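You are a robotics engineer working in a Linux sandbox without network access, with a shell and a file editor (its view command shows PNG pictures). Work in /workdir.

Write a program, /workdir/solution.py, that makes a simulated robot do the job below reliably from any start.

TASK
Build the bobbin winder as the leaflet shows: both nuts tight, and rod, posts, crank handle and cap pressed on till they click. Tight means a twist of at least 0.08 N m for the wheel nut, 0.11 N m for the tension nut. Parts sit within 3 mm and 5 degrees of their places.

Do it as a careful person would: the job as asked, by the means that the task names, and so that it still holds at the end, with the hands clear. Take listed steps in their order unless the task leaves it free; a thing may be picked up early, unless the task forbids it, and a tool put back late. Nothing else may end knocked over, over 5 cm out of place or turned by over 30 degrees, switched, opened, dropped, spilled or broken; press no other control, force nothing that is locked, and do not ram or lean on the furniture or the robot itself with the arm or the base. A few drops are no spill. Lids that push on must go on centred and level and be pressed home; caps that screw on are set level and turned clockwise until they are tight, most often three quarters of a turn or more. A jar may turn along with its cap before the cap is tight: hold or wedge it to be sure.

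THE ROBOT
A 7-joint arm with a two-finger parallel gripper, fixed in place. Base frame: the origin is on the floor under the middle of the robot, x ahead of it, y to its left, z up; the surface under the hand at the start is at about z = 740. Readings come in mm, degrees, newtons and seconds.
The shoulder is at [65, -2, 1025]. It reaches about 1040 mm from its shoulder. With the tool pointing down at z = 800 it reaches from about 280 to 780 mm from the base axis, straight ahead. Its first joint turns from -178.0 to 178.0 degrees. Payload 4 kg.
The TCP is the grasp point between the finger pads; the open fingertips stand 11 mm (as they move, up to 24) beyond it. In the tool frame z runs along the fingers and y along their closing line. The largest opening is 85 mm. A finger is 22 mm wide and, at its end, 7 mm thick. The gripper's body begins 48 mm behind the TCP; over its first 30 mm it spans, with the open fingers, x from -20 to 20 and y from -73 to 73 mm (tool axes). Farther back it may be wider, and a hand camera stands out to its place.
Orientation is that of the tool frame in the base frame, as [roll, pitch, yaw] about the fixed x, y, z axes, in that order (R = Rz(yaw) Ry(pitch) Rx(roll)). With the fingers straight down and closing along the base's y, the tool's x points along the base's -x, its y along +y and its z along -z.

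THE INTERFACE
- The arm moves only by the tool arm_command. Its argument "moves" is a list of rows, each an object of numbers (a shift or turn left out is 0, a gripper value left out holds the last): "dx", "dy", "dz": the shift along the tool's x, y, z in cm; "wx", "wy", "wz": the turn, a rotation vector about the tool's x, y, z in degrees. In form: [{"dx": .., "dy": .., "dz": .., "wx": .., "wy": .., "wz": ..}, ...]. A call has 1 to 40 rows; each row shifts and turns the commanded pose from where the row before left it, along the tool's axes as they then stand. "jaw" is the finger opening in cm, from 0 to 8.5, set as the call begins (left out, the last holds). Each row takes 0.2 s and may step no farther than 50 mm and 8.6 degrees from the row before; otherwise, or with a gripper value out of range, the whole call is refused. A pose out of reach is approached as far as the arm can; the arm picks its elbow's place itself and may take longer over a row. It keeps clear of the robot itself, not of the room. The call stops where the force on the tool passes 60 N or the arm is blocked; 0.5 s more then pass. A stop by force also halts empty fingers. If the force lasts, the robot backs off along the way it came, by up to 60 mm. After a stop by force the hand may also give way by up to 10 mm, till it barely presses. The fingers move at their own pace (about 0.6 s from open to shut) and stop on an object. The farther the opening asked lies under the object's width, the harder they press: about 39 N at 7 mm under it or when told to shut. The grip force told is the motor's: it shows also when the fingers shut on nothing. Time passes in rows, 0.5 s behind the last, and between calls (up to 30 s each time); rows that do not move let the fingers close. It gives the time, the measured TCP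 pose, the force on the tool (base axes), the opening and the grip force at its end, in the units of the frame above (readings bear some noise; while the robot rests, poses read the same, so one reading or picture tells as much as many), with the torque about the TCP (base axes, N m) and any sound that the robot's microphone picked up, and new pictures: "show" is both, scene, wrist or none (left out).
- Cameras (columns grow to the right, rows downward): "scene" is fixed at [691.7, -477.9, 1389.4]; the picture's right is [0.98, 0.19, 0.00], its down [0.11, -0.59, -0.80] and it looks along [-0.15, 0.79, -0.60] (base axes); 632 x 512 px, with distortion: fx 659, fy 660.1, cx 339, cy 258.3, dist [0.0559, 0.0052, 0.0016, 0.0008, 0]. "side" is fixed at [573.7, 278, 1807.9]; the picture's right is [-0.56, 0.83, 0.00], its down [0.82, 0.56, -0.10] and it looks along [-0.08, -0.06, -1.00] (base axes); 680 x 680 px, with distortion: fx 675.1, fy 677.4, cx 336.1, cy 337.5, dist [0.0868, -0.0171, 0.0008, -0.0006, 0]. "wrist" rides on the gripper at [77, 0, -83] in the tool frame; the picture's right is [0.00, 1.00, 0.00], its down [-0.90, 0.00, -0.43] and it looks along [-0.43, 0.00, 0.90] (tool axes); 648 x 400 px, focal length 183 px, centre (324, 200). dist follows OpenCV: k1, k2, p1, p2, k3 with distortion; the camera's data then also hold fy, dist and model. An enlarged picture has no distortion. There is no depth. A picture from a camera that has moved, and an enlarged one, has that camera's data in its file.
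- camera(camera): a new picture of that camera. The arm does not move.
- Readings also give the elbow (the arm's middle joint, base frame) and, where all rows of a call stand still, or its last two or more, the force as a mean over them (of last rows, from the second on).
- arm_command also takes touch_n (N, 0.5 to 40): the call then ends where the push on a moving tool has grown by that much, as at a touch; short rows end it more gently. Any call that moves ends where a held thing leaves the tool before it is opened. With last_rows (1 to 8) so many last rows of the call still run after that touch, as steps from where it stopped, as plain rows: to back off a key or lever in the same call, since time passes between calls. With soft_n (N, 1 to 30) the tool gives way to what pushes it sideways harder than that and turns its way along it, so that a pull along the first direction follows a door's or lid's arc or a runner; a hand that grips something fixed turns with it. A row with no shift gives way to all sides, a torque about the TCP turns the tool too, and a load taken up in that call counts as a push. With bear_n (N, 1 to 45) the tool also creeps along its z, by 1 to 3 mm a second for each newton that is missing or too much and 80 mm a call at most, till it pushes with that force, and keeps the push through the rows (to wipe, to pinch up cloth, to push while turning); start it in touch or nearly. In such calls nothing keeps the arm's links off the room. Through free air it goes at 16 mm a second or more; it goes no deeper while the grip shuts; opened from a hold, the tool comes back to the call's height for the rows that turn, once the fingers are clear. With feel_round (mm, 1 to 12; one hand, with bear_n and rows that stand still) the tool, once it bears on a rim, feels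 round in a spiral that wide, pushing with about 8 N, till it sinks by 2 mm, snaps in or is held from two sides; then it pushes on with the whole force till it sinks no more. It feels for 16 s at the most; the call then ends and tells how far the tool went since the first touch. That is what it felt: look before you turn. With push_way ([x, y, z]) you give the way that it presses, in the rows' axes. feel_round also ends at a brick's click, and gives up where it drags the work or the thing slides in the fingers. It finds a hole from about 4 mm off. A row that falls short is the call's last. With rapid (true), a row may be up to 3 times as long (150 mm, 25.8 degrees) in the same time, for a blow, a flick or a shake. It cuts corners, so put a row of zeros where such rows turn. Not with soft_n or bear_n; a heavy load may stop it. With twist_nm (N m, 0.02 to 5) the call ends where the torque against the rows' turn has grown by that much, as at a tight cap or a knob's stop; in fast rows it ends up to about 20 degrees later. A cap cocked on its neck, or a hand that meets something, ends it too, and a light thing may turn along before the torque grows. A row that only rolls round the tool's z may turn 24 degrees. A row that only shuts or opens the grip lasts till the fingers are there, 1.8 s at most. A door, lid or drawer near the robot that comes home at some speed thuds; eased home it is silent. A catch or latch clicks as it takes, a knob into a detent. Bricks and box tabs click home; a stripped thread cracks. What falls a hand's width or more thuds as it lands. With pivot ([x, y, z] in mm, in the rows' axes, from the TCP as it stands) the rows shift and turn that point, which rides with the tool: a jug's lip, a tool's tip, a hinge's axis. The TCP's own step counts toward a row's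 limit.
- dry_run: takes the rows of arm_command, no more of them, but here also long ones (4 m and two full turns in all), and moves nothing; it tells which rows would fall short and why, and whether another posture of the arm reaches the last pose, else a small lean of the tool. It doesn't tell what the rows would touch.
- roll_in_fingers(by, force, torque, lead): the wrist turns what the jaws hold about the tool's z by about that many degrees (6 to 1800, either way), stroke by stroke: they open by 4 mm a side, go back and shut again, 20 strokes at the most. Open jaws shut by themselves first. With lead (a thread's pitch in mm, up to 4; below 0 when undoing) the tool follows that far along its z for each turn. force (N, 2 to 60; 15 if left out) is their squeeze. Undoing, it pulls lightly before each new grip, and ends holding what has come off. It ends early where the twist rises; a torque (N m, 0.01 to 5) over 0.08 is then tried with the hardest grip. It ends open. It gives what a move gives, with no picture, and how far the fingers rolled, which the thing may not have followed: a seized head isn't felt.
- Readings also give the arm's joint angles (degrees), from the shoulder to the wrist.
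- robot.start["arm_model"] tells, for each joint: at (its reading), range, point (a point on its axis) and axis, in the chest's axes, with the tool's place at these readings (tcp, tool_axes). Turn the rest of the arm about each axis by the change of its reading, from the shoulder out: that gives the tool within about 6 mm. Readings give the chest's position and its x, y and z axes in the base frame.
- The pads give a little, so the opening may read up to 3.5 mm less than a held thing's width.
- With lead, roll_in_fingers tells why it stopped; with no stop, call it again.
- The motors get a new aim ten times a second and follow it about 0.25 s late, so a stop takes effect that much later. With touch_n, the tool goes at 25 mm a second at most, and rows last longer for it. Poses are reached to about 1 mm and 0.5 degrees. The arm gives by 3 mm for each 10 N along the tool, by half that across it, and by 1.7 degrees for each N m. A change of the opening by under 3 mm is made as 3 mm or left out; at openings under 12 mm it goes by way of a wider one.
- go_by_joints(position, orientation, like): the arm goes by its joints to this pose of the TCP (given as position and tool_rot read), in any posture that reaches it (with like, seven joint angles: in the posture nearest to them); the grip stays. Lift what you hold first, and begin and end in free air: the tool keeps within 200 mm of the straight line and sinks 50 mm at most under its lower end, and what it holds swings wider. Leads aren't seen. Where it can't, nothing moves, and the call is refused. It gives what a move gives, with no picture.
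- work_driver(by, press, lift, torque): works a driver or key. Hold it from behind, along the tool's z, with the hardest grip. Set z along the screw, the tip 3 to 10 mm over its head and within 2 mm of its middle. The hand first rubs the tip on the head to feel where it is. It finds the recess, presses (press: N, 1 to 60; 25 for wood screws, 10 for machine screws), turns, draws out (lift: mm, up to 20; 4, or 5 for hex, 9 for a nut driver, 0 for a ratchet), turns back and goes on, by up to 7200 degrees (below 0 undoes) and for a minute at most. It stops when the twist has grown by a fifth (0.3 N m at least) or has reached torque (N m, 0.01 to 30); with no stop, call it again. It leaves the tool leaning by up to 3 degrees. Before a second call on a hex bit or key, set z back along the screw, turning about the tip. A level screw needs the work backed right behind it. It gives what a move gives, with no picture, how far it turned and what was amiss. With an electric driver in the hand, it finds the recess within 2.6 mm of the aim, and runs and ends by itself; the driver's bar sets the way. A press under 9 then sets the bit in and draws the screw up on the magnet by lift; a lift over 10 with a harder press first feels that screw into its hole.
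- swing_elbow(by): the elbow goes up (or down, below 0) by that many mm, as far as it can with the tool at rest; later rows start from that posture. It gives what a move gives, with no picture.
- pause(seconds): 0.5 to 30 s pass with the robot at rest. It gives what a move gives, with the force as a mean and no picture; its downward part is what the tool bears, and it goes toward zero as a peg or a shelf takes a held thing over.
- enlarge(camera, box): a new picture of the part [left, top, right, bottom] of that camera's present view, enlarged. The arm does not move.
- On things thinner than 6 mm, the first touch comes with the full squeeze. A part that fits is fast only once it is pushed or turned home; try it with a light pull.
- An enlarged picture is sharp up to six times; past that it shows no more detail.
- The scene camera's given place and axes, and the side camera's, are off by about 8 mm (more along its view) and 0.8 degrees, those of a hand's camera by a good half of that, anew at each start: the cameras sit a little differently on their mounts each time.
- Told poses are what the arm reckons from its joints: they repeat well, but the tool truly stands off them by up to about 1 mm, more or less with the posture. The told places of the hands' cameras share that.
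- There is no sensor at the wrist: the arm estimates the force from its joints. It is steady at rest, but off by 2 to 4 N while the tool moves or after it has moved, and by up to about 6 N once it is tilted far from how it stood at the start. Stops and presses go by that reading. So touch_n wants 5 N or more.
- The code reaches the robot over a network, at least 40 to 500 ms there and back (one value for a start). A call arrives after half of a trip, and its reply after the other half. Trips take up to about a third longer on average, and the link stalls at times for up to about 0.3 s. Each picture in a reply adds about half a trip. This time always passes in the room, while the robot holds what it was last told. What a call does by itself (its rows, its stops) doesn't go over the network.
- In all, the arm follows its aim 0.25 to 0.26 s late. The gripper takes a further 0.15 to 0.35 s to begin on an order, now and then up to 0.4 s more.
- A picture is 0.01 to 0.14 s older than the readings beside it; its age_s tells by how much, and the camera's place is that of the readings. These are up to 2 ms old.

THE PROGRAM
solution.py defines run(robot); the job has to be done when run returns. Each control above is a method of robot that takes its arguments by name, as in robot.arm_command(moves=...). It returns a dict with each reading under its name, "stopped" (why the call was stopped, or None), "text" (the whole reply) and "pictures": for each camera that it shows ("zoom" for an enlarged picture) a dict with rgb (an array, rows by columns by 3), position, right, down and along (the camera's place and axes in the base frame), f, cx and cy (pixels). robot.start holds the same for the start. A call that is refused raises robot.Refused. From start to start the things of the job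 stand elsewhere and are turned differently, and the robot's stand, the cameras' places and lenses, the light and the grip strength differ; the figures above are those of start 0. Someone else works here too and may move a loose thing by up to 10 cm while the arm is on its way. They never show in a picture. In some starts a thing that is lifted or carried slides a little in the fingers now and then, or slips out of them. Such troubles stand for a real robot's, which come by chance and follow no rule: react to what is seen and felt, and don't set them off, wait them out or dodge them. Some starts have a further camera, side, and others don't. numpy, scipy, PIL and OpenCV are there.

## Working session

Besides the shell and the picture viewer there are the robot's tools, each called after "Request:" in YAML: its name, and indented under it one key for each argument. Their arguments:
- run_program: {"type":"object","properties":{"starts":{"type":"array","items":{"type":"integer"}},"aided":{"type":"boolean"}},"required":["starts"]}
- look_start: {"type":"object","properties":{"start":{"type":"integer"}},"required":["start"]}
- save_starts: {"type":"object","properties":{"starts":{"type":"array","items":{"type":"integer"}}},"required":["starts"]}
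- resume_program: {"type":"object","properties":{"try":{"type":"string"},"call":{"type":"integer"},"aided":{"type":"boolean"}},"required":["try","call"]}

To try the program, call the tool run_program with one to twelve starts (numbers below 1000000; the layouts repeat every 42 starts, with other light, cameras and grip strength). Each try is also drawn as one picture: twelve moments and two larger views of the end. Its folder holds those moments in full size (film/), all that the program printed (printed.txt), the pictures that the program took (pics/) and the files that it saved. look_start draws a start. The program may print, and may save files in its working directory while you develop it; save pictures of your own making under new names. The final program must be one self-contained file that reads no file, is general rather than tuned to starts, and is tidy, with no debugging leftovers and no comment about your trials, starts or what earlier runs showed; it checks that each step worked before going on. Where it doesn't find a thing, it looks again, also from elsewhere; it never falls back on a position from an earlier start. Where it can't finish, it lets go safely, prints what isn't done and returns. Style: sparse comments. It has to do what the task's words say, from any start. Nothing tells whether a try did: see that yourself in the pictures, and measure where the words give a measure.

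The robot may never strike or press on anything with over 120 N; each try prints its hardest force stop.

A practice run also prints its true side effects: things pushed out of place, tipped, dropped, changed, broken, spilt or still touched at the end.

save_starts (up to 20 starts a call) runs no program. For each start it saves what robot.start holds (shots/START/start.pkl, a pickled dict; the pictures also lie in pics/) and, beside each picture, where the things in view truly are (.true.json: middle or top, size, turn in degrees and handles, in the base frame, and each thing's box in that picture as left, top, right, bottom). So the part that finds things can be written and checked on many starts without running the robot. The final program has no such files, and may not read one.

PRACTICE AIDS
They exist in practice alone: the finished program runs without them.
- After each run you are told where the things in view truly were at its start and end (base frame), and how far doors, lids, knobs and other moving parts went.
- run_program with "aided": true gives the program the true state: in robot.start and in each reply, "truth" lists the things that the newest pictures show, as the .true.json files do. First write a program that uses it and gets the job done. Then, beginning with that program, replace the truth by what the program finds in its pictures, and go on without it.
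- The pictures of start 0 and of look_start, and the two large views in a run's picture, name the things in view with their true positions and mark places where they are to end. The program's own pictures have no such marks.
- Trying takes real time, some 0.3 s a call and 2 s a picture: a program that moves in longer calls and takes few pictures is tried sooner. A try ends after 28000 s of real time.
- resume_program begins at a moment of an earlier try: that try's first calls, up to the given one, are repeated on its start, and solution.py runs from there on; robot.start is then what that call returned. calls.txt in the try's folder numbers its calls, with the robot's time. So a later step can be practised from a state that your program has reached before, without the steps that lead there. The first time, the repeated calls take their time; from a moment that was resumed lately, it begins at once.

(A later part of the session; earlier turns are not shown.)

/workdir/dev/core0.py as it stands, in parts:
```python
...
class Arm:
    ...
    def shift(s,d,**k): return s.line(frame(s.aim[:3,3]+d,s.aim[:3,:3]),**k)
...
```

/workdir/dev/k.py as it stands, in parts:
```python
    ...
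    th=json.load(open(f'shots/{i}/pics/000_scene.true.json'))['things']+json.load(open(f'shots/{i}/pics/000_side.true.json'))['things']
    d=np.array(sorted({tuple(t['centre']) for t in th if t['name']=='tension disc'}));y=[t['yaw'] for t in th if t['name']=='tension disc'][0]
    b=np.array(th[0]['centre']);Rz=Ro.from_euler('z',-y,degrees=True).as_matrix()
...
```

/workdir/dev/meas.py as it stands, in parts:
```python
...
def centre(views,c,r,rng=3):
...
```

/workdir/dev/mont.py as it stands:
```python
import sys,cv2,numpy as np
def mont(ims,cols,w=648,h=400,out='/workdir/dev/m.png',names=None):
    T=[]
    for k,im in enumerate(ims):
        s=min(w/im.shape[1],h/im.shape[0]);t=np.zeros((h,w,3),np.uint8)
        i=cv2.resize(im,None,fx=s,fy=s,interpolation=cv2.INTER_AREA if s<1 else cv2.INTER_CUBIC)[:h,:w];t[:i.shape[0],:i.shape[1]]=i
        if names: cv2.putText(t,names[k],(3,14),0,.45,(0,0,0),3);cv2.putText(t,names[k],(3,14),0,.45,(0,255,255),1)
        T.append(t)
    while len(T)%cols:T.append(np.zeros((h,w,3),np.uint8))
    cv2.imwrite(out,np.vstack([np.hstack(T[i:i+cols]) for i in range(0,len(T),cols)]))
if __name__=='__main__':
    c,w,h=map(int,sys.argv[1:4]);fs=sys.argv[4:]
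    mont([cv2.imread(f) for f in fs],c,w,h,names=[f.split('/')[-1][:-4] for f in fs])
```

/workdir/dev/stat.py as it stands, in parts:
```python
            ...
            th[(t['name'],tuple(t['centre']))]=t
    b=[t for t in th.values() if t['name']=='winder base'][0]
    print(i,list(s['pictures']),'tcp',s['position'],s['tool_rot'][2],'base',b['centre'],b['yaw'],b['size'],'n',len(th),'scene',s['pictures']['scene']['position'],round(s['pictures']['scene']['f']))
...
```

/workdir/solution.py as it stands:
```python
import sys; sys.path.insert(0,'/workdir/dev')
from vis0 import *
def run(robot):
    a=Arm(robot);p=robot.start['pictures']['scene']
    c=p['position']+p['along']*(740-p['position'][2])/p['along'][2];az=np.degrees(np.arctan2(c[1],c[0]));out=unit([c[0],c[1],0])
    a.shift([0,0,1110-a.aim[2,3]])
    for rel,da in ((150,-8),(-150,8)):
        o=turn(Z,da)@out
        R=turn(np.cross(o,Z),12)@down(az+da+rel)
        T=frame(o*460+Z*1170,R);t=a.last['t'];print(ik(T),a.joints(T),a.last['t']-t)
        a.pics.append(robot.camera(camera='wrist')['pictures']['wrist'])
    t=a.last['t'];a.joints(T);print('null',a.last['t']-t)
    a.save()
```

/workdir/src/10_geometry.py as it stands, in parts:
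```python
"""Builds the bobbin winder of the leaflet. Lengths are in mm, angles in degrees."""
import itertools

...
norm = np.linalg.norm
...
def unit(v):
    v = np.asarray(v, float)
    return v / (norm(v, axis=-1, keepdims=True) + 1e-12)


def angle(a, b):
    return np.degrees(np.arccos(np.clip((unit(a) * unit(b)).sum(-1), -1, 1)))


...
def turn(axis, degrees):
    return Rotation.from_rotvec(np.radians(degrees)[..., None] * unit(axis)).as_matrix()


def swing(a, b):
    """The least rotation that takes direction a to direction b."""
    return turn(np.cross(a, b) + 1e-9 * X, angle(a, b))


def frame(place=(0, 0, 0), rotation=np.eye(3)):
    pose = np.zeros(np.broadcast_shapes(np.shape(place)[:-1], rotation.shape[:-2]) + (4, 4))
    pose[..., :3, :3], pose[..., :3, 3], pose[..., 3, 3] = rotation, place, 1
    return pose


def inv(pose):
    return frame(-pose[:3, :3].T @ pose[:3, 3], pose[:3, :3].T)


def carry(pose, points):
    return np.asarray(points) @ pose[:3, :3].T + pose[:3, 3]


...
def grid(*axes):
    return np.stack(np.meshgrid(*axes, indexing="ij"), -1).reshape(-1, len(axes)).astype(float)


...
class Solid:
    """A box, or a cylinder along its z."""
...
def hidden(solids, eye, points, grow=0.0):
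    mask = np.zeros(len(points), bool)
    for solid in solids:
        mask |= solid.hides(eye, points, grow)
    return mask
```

View /workdir/dev/m.png

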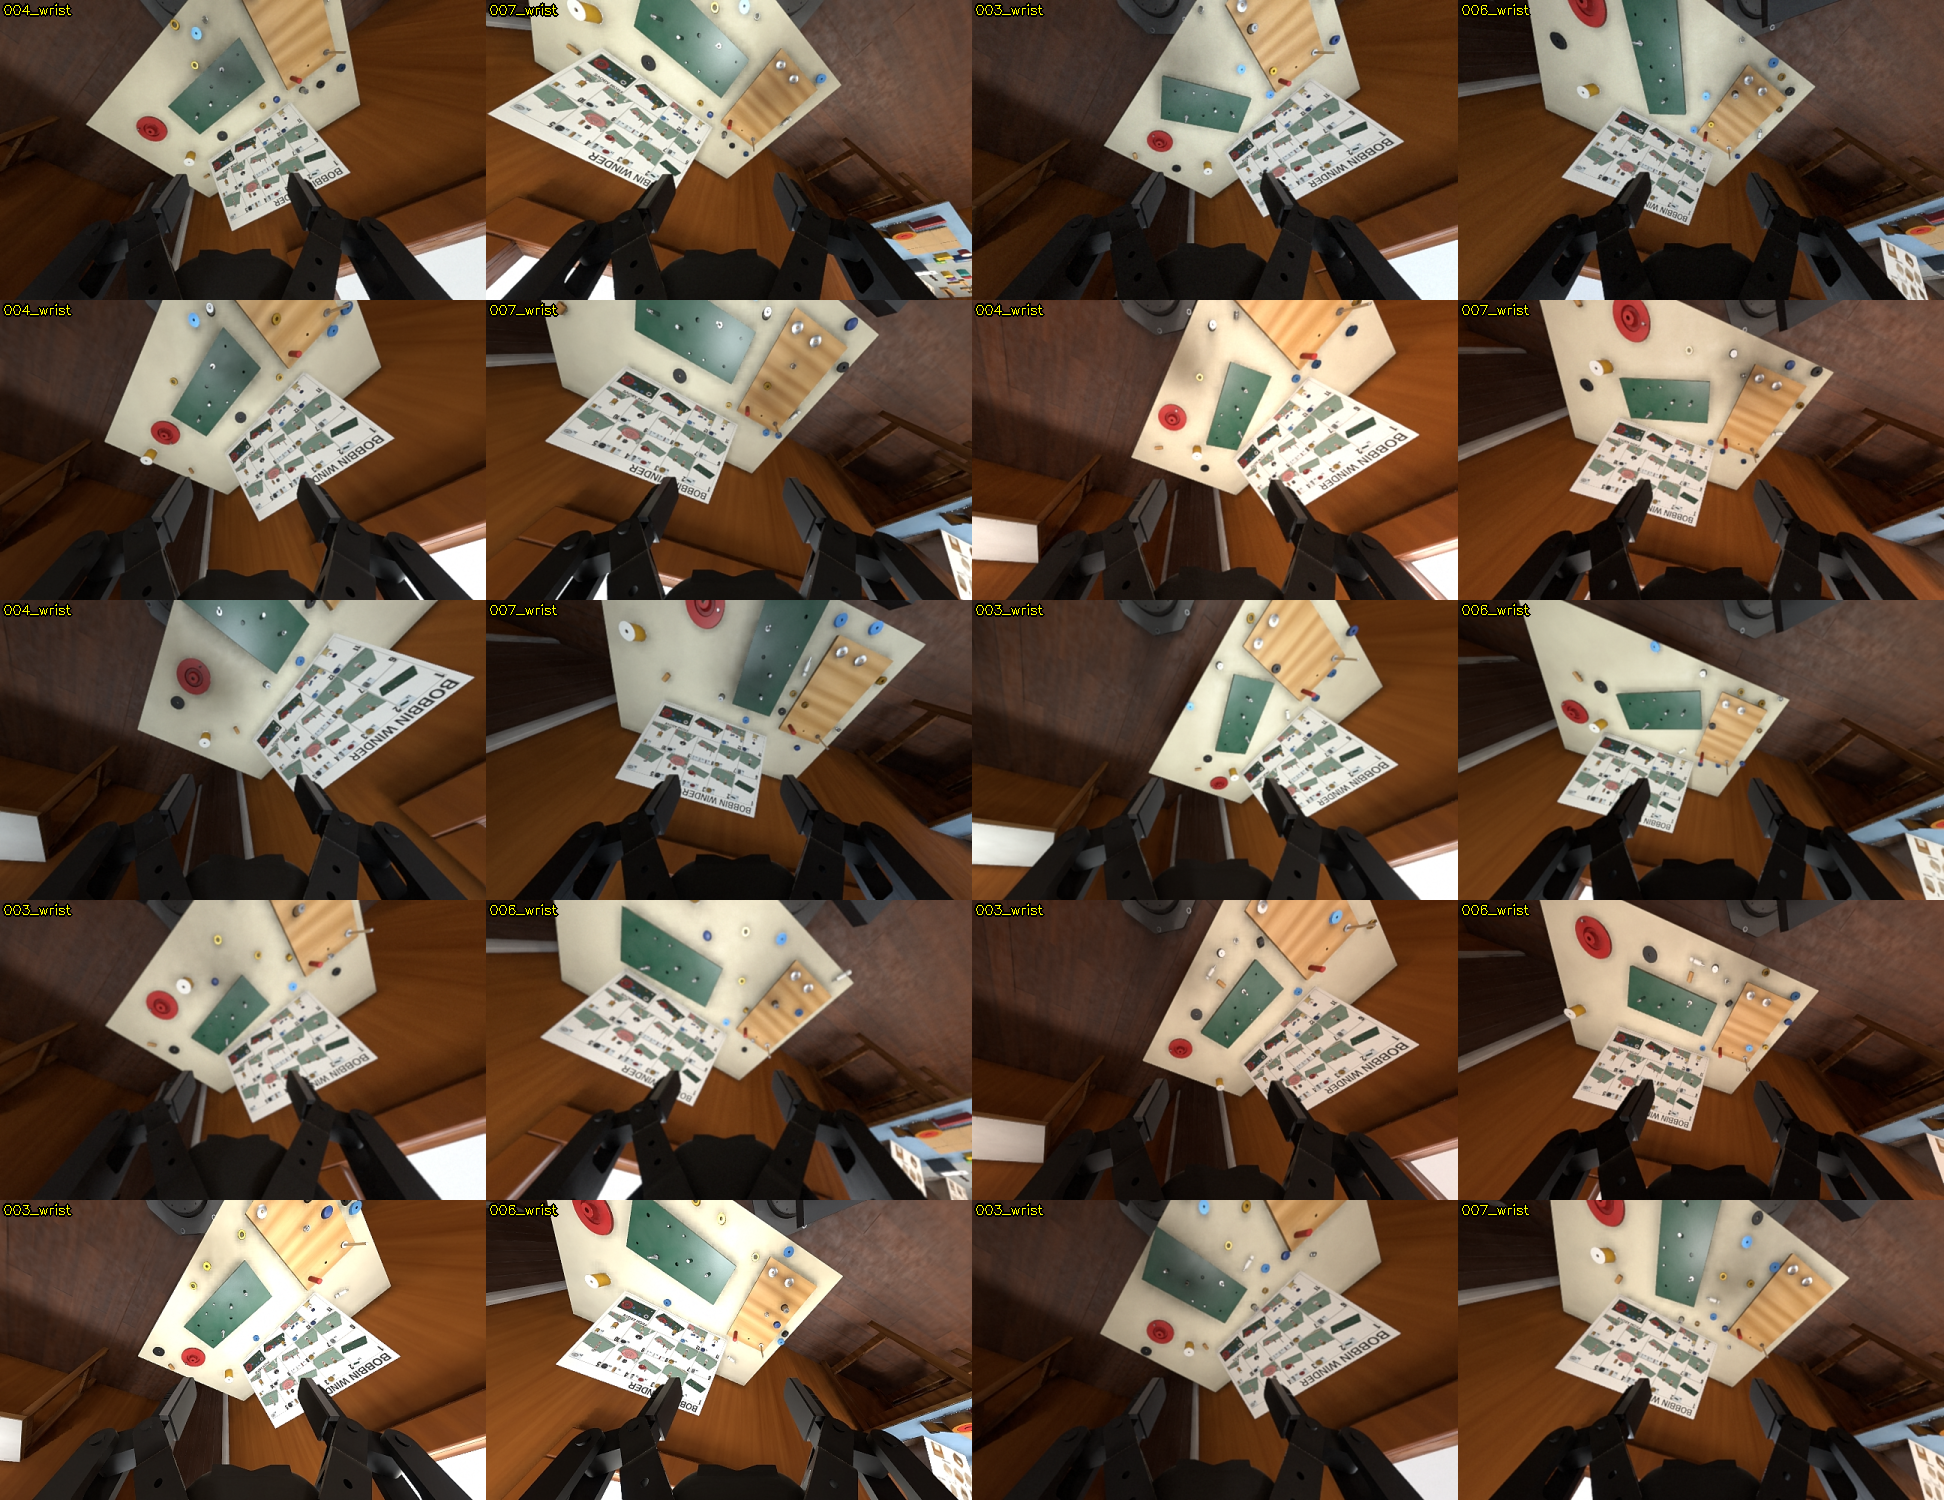

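```bash
cd /workdir
cat > src/20_shapes.py <<'EOF'
# ---------------------------------------------------------------- the kit

def circle(radius, z, count):
    a = np.arange(count) * 2 * np.pi / count
    return (np.column_stack([radius * np.cos(a), radius * np.sin(a), np.full(count, z)]),
            np.column_stack([-np.sin(a), np.cos(a), np.zeros(count)]))


def stroke(a, b, step):
    count = max(1, round(norm(b - a) / step))
    points = a + (np.arange(count)[:, None] + 0.5) / count * (b - a)
    return points, np.tile(unit(b - a), (count, 1)), np.full(count, norm(b - a) / count)


def joined(pieces):
    return tuple(np.concatenate(column) for column in zip(*pieces))


class Shape:
    """Gives its outline as points, tangents and lengths, and its bulk as solids."""
    extras = ()

    def edges(self, eye, step):
        pieces = [self.own_edges(eye, step)]
        for shape, offset in self.extras:
            points, tangents, lengths = shape.edges(eye - offset, min(step, 1.0))
            pieces.append((points + offset, tangents, lengths))
        return joined(pieces)

    def solids(self, pose):
        return self.own_solids(pose) + [
            solid for shape, offset in self.extras for solid in shape.solids(pose @ frame(offset))]


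class Turned(Shape):
    """A body of revolution; its profile of (radius, height) runs out, up and in again."""
    CELL = 0.1

    def __init__(self, name, profile, bulk=None, grip=None, tint=None, either_way=False,
                 marks=(), extras=()):
        self.name, self.tint, self.either_way = name, tint, either_way
        self.marks, self.extras = marks, extras
        self.profile = np.array(profile, float)
        self.radius, self.height = self.profile.max(0)
        self.bulk = bulk or [(self.radius, 0, self.height)]
        self.grip = grip or self.bulk[0]
        self.reach = np.hypot(self.radius, self.height / 2)
        along = np.roll(self.profile, -1, 0) - self.profile
        self.normals = unit(along[:, ::-1] * [1, -1])
        cells = np.round(self.profile / self.CELL).astype(np.int32) + [0, 5]
        section = np.zeros(cells.max(0)[::-1] + 5, np.uint8)
        self.section = cv2.erode(cv2.fillPoly(section, [cells], 1), np.ones((5, 5))) > 0

    def own_solids(self, pose):
        return [Solid(pose @ frame(Z * (low + high) / 2), (r, r, (high - low) / 2), True)
                for r, low, high in self.bulk]

    def covered(self, eye, points):
        steps = np.cumsum(np.linspace(0.5, max(0.8, self.reach / 12), 40))
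        probes = points[:, None] + unit(eye - points)[:, None] * steps[:, None]
        rows = np.clip(probes[..., 2] / self.CELL + 5.5, 0, len(self.section) - 1)
        columns = np.minimum(np.hypot(probes[..., 0], probes[..., 1]) / self.CELL + 0.5,
                             self.section.shape[1] - 1)
        return self.section[rows.astype(int), columns.astype(int)].any(1)

    def own_edges(self, eye, step):
        off, pieces = np.hypot(*eye[:2]) + 1e-6, []
        creases = zip(self.profile, np.roll(self.normals, 1, 0), self.normals)
        for (r, z), before, after in [*creases, *((mark, (1, 0), (1, 0.6)) for mark in self.marks)]:
            if r < 1:
                continue
            count = max(12, round(2 * np.pi * r / step))
            points, tangents = circle(r, z, count)
            out = points[:, :2] @ eye[:2] / r - r
            a, b = (n[0] * out + n[1] * (eye[2] - z) > 0 for n in (before, after))
            weight = np.where(a & b, 0.6 * (angle(before, after) > 28), a | b) * 2 * np.pi * r / count
            pieces.append((points[weight > 0], tangents[weight > 0], weight[weight > 0]))
        for low, high, n in zip(self.profile, np.roll(self.profile, -1, 0), self.normals):
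            cosine = (low[0] - n[1] * (eye[2] - low[1]) / n[0]) / off if n[0] > 0.3 else 2
            if abs(cosine) < 1 and norm(high - low) > 1.5:
                for a in np.arctan2(eye[1], eye[0]) + np.arccos(cosine) * np.array([-1, 1]):
                    ends = [np.array([r * np.cos(a), r * np.sin(a), z]) for r, z in (low, high)]
                    pieces.append(stroke(*ends, step))
        points, tangents, lengths = joined(pieces)
        seen = ~self.covered(eye, points)
        return points[seen], tangents[seen], lengths[seen]

    def skin(self, step):
        """Points over the sides and ends of the bulk."""
        rings = [(r, z) for r, low, high in self.bulk
                 for z in np.linspace(low, high, 2 + int((high - low) / step))]
        rings += [(s, z) for r, low, high in self.bulk for z in (low, high)
                  for s in np.arange(r - step, 0, -step)]
        return np.vstack([circle(r, z, max(4, round(2 * np.pi * r / step)))[0] for r, z in rings])

    def lowest(self, rise):
        """Height of the lowest point over the origin, when the axis has this upward part."""
        return (self.profile @ [-np.sqrt(max(0, 1 - rise ** 2)), rise]).min()


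class Slab(Shape):
    """A plate whose origin is the middle of its top."""

    def __init__(self, name, half, thickness, holes=(), extras=()):
        self.name, self.half, self.thickness = name, np.array(half, float), thickness
        self.holes, self.extras = holes, extras
        self.corners = np.array([[-1, -1, 0], [1, -1, 0], [1, 1, 0], [-1, 1, 0]]) * [*self.half, 0]

    def own_solids(self, pose):
        return [Solid(pose @ frame(-Z * self.thickness / 2), (*self.half, self.thickness / 2))]

    def own_edges(self, eye, step):
        pieces = []
        for a, b in zip(self.corners, np.roll(self.corners, -1, 0)):
            slant = unit(a + b) @ unit(eye - (a + b) / 2)
            # A side face seen as a sliver blurs with the edge above it.
            if not 0 < slant < 0.12 or self.thickness < 5:
                points, tangents, lengths = stroke(a, b, 3 * step)
                pieces.append((points, tangents, lengths / 3))
        for x, y, r in self.holes:
            points, tangents = circle(r, 0, 24)
            pieces.append((points + [x, y, 0], tangents, np.full(24, r / 4)))
        return joined(pieces)


def ring(outer, bore, height, bevel=0.8):
    top = height - bevel
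    return [(bore, bevel), (bore + bevel, 0), (outer - bevel, 0), (outer, bevel),
            (outer, top), (outer - bevel, height), (bore + bevel, height), (bore, top)]


def pin(radius, height, bevel=1.0):
    return Turned("pin", [(0, 0), (radius, 0), (radius, height - bevel),
                          (radius - bevel, height), (0, height)])


CRANK = np.array([39.0, 0, 12])
CRANK_PIN = pin(3.5, 14)
COLLAR = Turned("brass collar", ring(10.5, 5.3, 10), tint="brass", either_way=True)
WHEEL = Turned("drive wheel", [(5.25, 0), (49, 0), (50, 1), (50, 11), (49, 12), (27, 12), (24, 6.4),
                               (14.1, 6.4), (14.1, 25), (13.1, 26), (5.25, 26)],
               bulk=[(50, 0, 12), (14, 12, 26)], grip=(14, 12, 25), tint="red",
               extras=[(CRANK_PIN, CRANK)])
SPINDLE = Turned("tyred spindle", [(5.25, 0), (9, 0), (10.6, 0.8), (11.5, 3), (11.5, 9), (10.6, 11.2),
                                   (9, 12), (9, 35), (8, 36), (2.8, 36), (2.8, 47), (1.8, 48), (0, 48),
                                   (0, 24), (5.25, 24)],
                 bulk=[(11.5, 0, 12), (9, 12, 36), (2.8, 36, 48)], grip=(9, 12, 35), tint="steel")
HANDLE = Turned("crank handle", [(3.7, 0.8), (4.5, 0), (7.2, 0), (8, 0.8), (8, 30), (6, 32), (0, 32),
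                                 (0, 16), (3.7, 16)], grip=(8, 1, 30), tint="wood")
WHEEL_NUT = Turned("wheel nut", ring(13.1, 3.3, 13), tint="black", either_way=True)
DISC = Turned("tension disc", [(3.3, 0), (12.5, 1.5), (12.5, 3.3), (3.3, 4.8)],
              grip=(12.5, 1.5, 3.3), tint="steel", either_way=True)
SPRING = Turned("tension spring", [(5.5, 0), (6.8, 0), (6.8, 16), (5.5, 16)], tint="steel",
                either_way=True, marks=[(6.8, z) for z in (2.7, 5.3, 8, 10.7, 13.3)])
TENSION_NUT = Turned("tension nut", ring(11.1, 3.3, 13), tint="brass", either_way=True)
RED_POST = Turned("red post", [(0, 0), (4, 0), (5, 1), (5, 12), (8, 12), (8, 68), (6, 70), (0, 70)],
                  bulk=[(5, 0, 12), (8, 12, 70)], grip=(8, 12, 68), tint="red")
GUIDE = Turned("white post", [(0, 0), (2, 0), (3, 1), (3, 12), (7, 12), (7, 35), (4.3, 38), (7, 41),
                              (7, 48), (5, 50), (0, 50)],
               bulk=[(3, 0, 12), (7, 12, 50)], grip=(7, 12, 48), tint="steel")
ROD = Turned("spool rod", [(0, 0), (3, 0), (4, 1), (4, 12), (8, 12), (8, 18), (3.2, 18), (3.2, 95),
                           (2.2, 96), (0, 96)],
             bulk=[(4, 0, 12), (8, 12, 18), (3.2, 18, 96)], grip=(3.2, 18, 95), tint="steel")
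SEAT = Turned("spool seat", ring(22, 3.6, 9), tint="black", either_way=True)
SPOOL = Turned("large spool", ring(20, 3.6, 58), tint="thread", either_way=True,
               marks=[(20, 2.5), (20, 55.5)])
CAP = Turned("cap", [(3.4, 0.8), (4.2, 0), (11.4, 0), (12, 0.6), (12, 12), (11.6, 13.3), (10.6, 14.4),
                     (9, 15), (0, 16), (0, 11), (3.4, 11)], grip=(12, 0.5, 12.5), tint="blue")
BOBBIN = Turned("metal bobbin", [(3, 0), (12.7, 0), (12.7, 1), (4.5, 1), (4.5, 10), (12.7, 10),
                                 (12.7, 11), (3, 11)], tint="blue", either_way=True)

AXLE_AT, SPINDLE_AT, STUD_AT = np.array([[92.0, 8, 0], [30.3, 8, 0], [-62, -42, 0]])
ROD_AT, GUIDE_AT, RED_POST_AT = np.array([[-108.0, 36, 0], [-122, -42, 0], [-4, -26, 0]])
PEGS_AT = np.array([[-50.0, 46, 0], [-8, 50, 0]])
AXLE = Turned("axle", [(0, 0), (5, 0), (5, 36.5), (4, 37.5), (3, 37.5), (3, 47.5), (2, 48.5), (0, 48.5)],
              bulk=[(5, 0, 37.5), (3, 37.5, 48.5)])
STUD = Turned("stud", [(0, 0), (7, 0), (7, 6.5), (6, 7.5), (3, 7.5), (3, 45.6), (2, 46.6), (0, 46.6)],
              bulk=[(7, 0, 7.5), (3, 7.5, 46.6)])
SPINDLE_PIN, PEG = pin(5, 29.6, 1.5), pin(2.8, 12)
BASE = Slab("winder base", (150, 70), 22,
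            holes=[(*ROD_AT[:2], 4.3), (*GUIDE_AT[:2], 3.25), (*RED_POST_AT[:2], 5.25)],
            extras=[(AXLE, AXLE_AT), (SPINDLE_PIN, SPINDLE_AT), (STUD, STUD_AT),
                    (PEG, PEGS_AT[0]), (PEG, PEGS_AT[1])])
RACK = Slab("rack", (85, 145), 16)
LEAFLET = Slab("leaflet", (210, 148.5), 3)

KIT = [COLLAR, COLLAR, WHEEL, SPINDLE, HANDLE, WHEEL_NUT, DISC, DISC, SPRING, TENSION_NUT,
       RED_POST, GUIDE, ROD, SEAT, SPOOL, CAP, BOBBIN, BOBBIN, BOBBIN]
EOF
cat > src/30_hand.py <<'EOF'
# ---------------------------------------------------------------- the hand's shape

LENS = frame((77, 0, -83), np.column_stack([Y, unit([-0.903, 0, -0.43]), unit([-0.43, 0, 0.903])]))
WIDE_OPEN = 85.0
PAD_HALF, PAD_LENGTH = 11.0, 37.0


def tip_reach(opening):
    """How far the fingertips stand beyond the TCP."""
    return np.interp(opening, [0, 12, 25, 40, 60, 85], [24.2, 24.5, 24.0, 22.4, 18.9, 11.1])


def hand_boxes(opening):
    """Lower and upper corners of the hand's boxes in the tool frame; the first four are fingers."""
    h, tip = opening / 2, tip_reach(opening)
    paired = [((-11, h, tip - 38), (11, h + 7, tip)),
              ((-9, h + 7, tip - 45), (9, h + 13.5, tip - 5)),
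              ((-14, h + 1, tip - 60), (14, h + 31, tip - 39)),
              ((-20, max(h - 14, h / 2 + 2), -92), (20, max(64, h + 31), tip - 56))]
    boxes = []
    for (x0, y0, z0), (x1, y1, z1) in paired:
        boxes += [((x0, y0, z0), (x1, y1, z1)), ((x0, -y1, z0), (x1, -y0, z1))]
    boxes += [((-20, -42, -100), (20, 42, -48)), ((-53, -17, -116), (-30, 17, -81)),
              ((60, -22, -114), (95, 22, -82)), ((30, -42, -162), (75, 42, -135)),
              ((-38, -38, -200), (38, 38, -98)), ((-46, -46, -360), (46, 46, -200))]
    return np.array(boxes, float)


def hand_solids(pose, opening):
    """The part of the hand that its camera sees."""
    return [Solid(pose @ frame((low + high) / 2), (high - low) / 2)
            for low, high in hand_boxes(opening)[:9]]


@functools.lru_cache(maxsize=None)
def hand_skin(opening):
    """Points over the hand, and the extra room that each of them wants."""
    points, room = [], []
    for k, (low, high) in enumerate(hand_boxes(opening)):
        step, extra = (4, 0) if k < 4 else (9, 3) if k < 11 else (20, 8)
        box = grid(*(np.linspace(a, b, 2 + int((b - a) / step)) for a, b in zip(low, high)))
        points.append(box[(np.isclose(box, low) | np.isclose(box, high)).any(1)])
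        room.append(np.full(len(points[-1]), extra))
    return np.vstack(points), np.concatenate(room)
EOF
sed -i 's/^import itertools/import functools\nimport itertools/' src/10_geometry.py
cat > src/40_vision.py <<'EOF'
# ---------------------------------------------------------------- pictures

class View:
    """A picture with the pose of its camera and the solids that stand in its way."""

    def __init__(self, rgb, pose, focal, centre, blinds=()):
        self.rgb, self.pose, self.focal, self.centre = rgb, pose, focal, np.asarray(centre, float)
        self.blinds, self.source = list(blinds), self

    @property
    def eye(self):
        return self.pose[:3, 3]

    @functools.cached_property
    def tone(self):
        return cv2.GaussianBlur(16 * np.sqrt(self.rgb.astype(np.float32) + 12), (0, 0), 0.7)

    @functools.cached_property
    def grain(self):
        """Edge direction as (cos 2a, sin 2a), faded where the edge drowns in noise."""
        gx, gy = (cv2.Sobel(self.tone, cv2.CV_32F, *order) / 8 for order in ((1, 0), (0, 1)))
        xx, yy, xy = (cv2.GaussianBlur((a * b).sum(2), (0, 0), 0.8)
                      for a, b in ((gx, gx), (gy, gy), (gx, gy)))
        power = xx + yy
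        floor = 3 * np.median(power[::3, ::3]) + 4 + 0.5 * cv2.GaussianBlur(power, (0, 0), 2.5)
        return np.dstack([xx - yy, 2 * xy]) / (power + floor)[..., None]

    def pixels(self, local):
        return self.centre + self.focal * local[..., :2] / np.maximum(local[..., 2:], 1)

    def project(self, points):
        return self.pixels(carry(inv(self.pose), points))

    def within(self, pixels, margin=2):
        size = np.array(self.rgb.shape[1::-1])
        return ((pixels > margin) & (pixels < size - 1 - margin)).all(-1)

    def shows(self, points, solids=()):
        return (self.source.within(self.source.project(points))
                & ~hidden(self.blinds, self.eye, points, 0.6) & ~hidden(solids, self.eye, points))

    def patch(self, point, radius, scale):
        """The view turned to face a point, at so many pixels to the mm there."""
        way = carry(inv(self.pose), point)
        rotation, focal, half = swing(Z, way), scale * norm(way), int(radius * scale)
        fine = 2 if focal * way[2] < 0.6 * self.focal * norm(way) else 1
        size = (2 * half + 1) * fine
        old = np.array([[self.focal, 0, self.centre[0]], [0, self.focal, self.centre[1]], [0, 0, 1]])
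        new = np.array([[1, 0, (1 - size) / 2], [0, 1, (1 - size) / 2], [0, 0, focal * fine]])
        rgb = cv2.warpPerspective(self.rgb, old @ rotation @ new, (size, size),
                                  flags=cv2.WARP_INVERSE_MAP | cv2.INTER_CUBIC,
                                  borderMode=cv2.BORDER_REPLICATE)
        rgb = cv2.resize(rgb, (2 * half + 1,) * 2, interpolation=cv2.INTER_AREA)
        view = View(rgb, self.pose @ frame(rotation=rotation), focal, (half, half), self.blinds)
        view.source = self
        return view


def sample(image, pixels):
    pixels = pixels.astype(np.float32)
    return cv2.remap(image, pixels[..., 0], pixels[..., 1], cv2.INTER_LINEAR,
                     borderMode=cv2.BORDER_REPLICATE)


class Trace:
    """The edges of a shape as one view should show them."""

    def __init__(self, shape, pose, view, solids=(), step=1.0):
        points, tangents, lengths = shape.edges(carry(inv(pose), view.eye), step)
        seen = view.shows(carry(pose, points), solids)
        self.view, self.points, self.lengths = view, points[seen], lengths[seen]
        self.share = self.lengths.sum() / max(lengths.sum(), 1e-9)
        self.pixels = view.project(carry(pose, self.points))
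        along = view.project(carry(pose, self.points + 0.1 * tangents[seen])) - self.pixels
        self.across = unit(along)[:, ::-1] * [1, -1]

    def support(self, shifts=np.zeros((1, 2))):
        """Length of outline that the picture bears out, for each shift in pixels."""
        if not len(self.points):
            return np.zeros(len(shifts))
        x, y = self.across.T
        wanted = np.column_stack([x * x - y * y, 2 * x * y]) * self.lengths[:, None]
        found = sample(self.view.grain, self.pixels[None] + shifts[:, None])
        return found.reshape(len(shifts), -1) @ wanted.ravel().astype(np.float32)

    def offsets(self, reach):
        """Distance across the outline to the best edge in the picture, and that edge's weight."""
        steps = np.arange(-int(reach) - 2, int(reach) + 3)
        line = self.pixels[:, None] + steps[:, None] * self.across[:, None]
        along = self.across[:, None, ::-1] * [1, -1]
        tones = sum(sample(self.view.tone, line + a * along) for a in (-1.5, 0, 1.5)) / 3
        slope = norm(tones[:, 2:] - tones[:, :-2], axis=2) / 2
        mid, steps = slope[:, 1:-1], steps[2:-2]
        peak = (mid >= slope[:, :-2]) & (mid > slope[:, 2:])
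        best = (peak * mid / (mid + 8) * np.exp(-0.85 * (steps / reach) ** 2)).argmax(1)
        rows = np.arange(len(best))
        a, b, c = (slope[rows, best + k] for k in range(3))
        offset = steps[best] + np.clip(0.5 * (a - c) / np.minimum(a - 2 * b + c, -1e-6), -0.5, 0.5)
        return offset, peak[rows, best] * b * b / (b * b + 25) * self.lengths


def fit_edges(shape, views, placing, spread, reaches, solids=(), mounting=None, start=None):
    """Finds x so that the shape at placing(x) lies on the pictures' edges; spread is x's prior."""
    spread = np.asarray(spread, float)
    x = np.zeros(len(spread)) if start is None else np.array(start, float)
    told, prior = [view.pose for view in views], np.diag(1 / spread ** 2)
    mounting = mounting or (lambda x: np.eye(4))
    for reach in reaches:
        rows = []
        nudged = [(placing(x + d), mounting(x + d)) for d in 0.01 * np.eye(len(x))]
        for view, camera in zip(views, told):
            trace = Trace(shape, placing(x), view, solids)
            if len(trace.points) > 3:
                moved = [view.pixels(carry(inv(camera @ mount) @ pose, trace.points))
                         for pose, mount in nudged]
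                slopes = ((moved - trace.pixels) * trace.across).sum(2).T / 0.01
                rows.append((slopes, *trace.offsets(reach)))
        if not rows:
            break
        slopes, offsets, weights = joined(rows)
        step = np.zeros(len(x))
        for scale in (0.7, 0.7, 0.4, 0.3, 0.3, 0.3):
            robust = weights / (1 + ((offsets - slopes @ step) / (scale * reach)) ** 2) ** 2
            step = np.linalg.solve(slopes.T * robust @ slopes + prior,
                                   slopes.T * robust @ offsets - prior @ x)
        x += step
        for view, camera in zip(views, told):
            view.pose = camera @ mounting(x)
    return x


def agreement(shape, pose, views, solids=()):
    """Share of the outline in view that the pictures bear out."""
    traces = [Trace(shape, pose, view, solids) for view in views]
    return sum(t.support()[0] for t in traces) / (sum(t.lengths.sum() for t in traces) + 5)


def slid(pose):
    """Placing by a shift and a turn about the vertical."""
    return lambda x: frame(pose[:3, 3] + x[:3], turn(Z, x[3]) @ pose[:3, :3])


def best_shift(shape, pose, views, shifts, solids=(), step=1.0):
    """Of these shifts, the one that the pictures bear out best: support, length in view, shift."""
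    total, length = np.zeros(len(shifts)), 0.0
    for view in views:
        trace = Trace(shape, pose, view, solids, step)
        if len(trace.points):
            middle = carry(pose, trace.points.mean(0))
            total += trace.support(view.project(middle + shifts) - view.project(middle))
            length += trace.lengths.sum()
    return total.max(), length, shifts[total.argmax()]
EOF
cat > dev/build.py <<'EOF'
import glob,sys
def source(): return '\n\n'.join(open(f).read().rstrip()+'\n' for f in sorted(glob.glob('/workdir/src/*.py')))
if __name__=='__main__':
    s=source();open('/workdir/dev/lib.py','w').write(s)
    for f in sys.argv[1:]: s+='\n\n'+open(f).read()
    open('/workdir/solution.py','w').write(s)
EOF
python3 dev/build.py; cat > dev/t1.py <<'EOF'
from lib import *
import pickle,glob
from mont import mont
np.set_printoptions(precision=2,suppress=True,linewidth=200)
def mk(p):
    u,_,vt=np.linalg.svd(np.column_stack([p['right'],p['down'],p['along']]));T=frame(p['position'],u@vt)
    return View(p['rgb'],T,p['f'],np.array([p['cx'],p['cy']])-.5,hand_solids(T@inv(LENS),p.get('width',85)))
if __name__=='__main__':
  import json;ims=[]
  for i in (1,2,3,4,5,9,11,12,16,18):
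    th=json.load(open(f'../shots/{i}/pics/000_side.true.json'))['things']
    d=np.mean([t['centre'] for t in th if t['name']=='tension disc'],0);y=[t['yaw'] for t in th if t['name']=='tension disc'][0];d[2]=740
    T=frame(d,turn(Z,y));G=np.dstack([*np.meshgrid(np.arange(-250,750,2.),np.arange(600,-150,-2.)),np.zeros((375,500))]);P=carry(T,G)
    V=[mk(p) for p in pickle.load(open(f'../runs/008_start{i}/pics.pkl','rb'))]
    W=[v.shows(P.reshape(-1,3)).reshape(375,500,1) for v in V]
    im=(sum(sample(v.rgb,v.project(P))*w*1. for v,w in zip(V,W))/(sum(W)+1e-6)).astype('uint8')[:,:,::-1].copy();im[::50,::3]=255;im[::3,25::50]=255;ims.append(im)
  mont(ims,4,500,375)
EOF
cd dev; python3 t1.py
```

```text
(no output)
```

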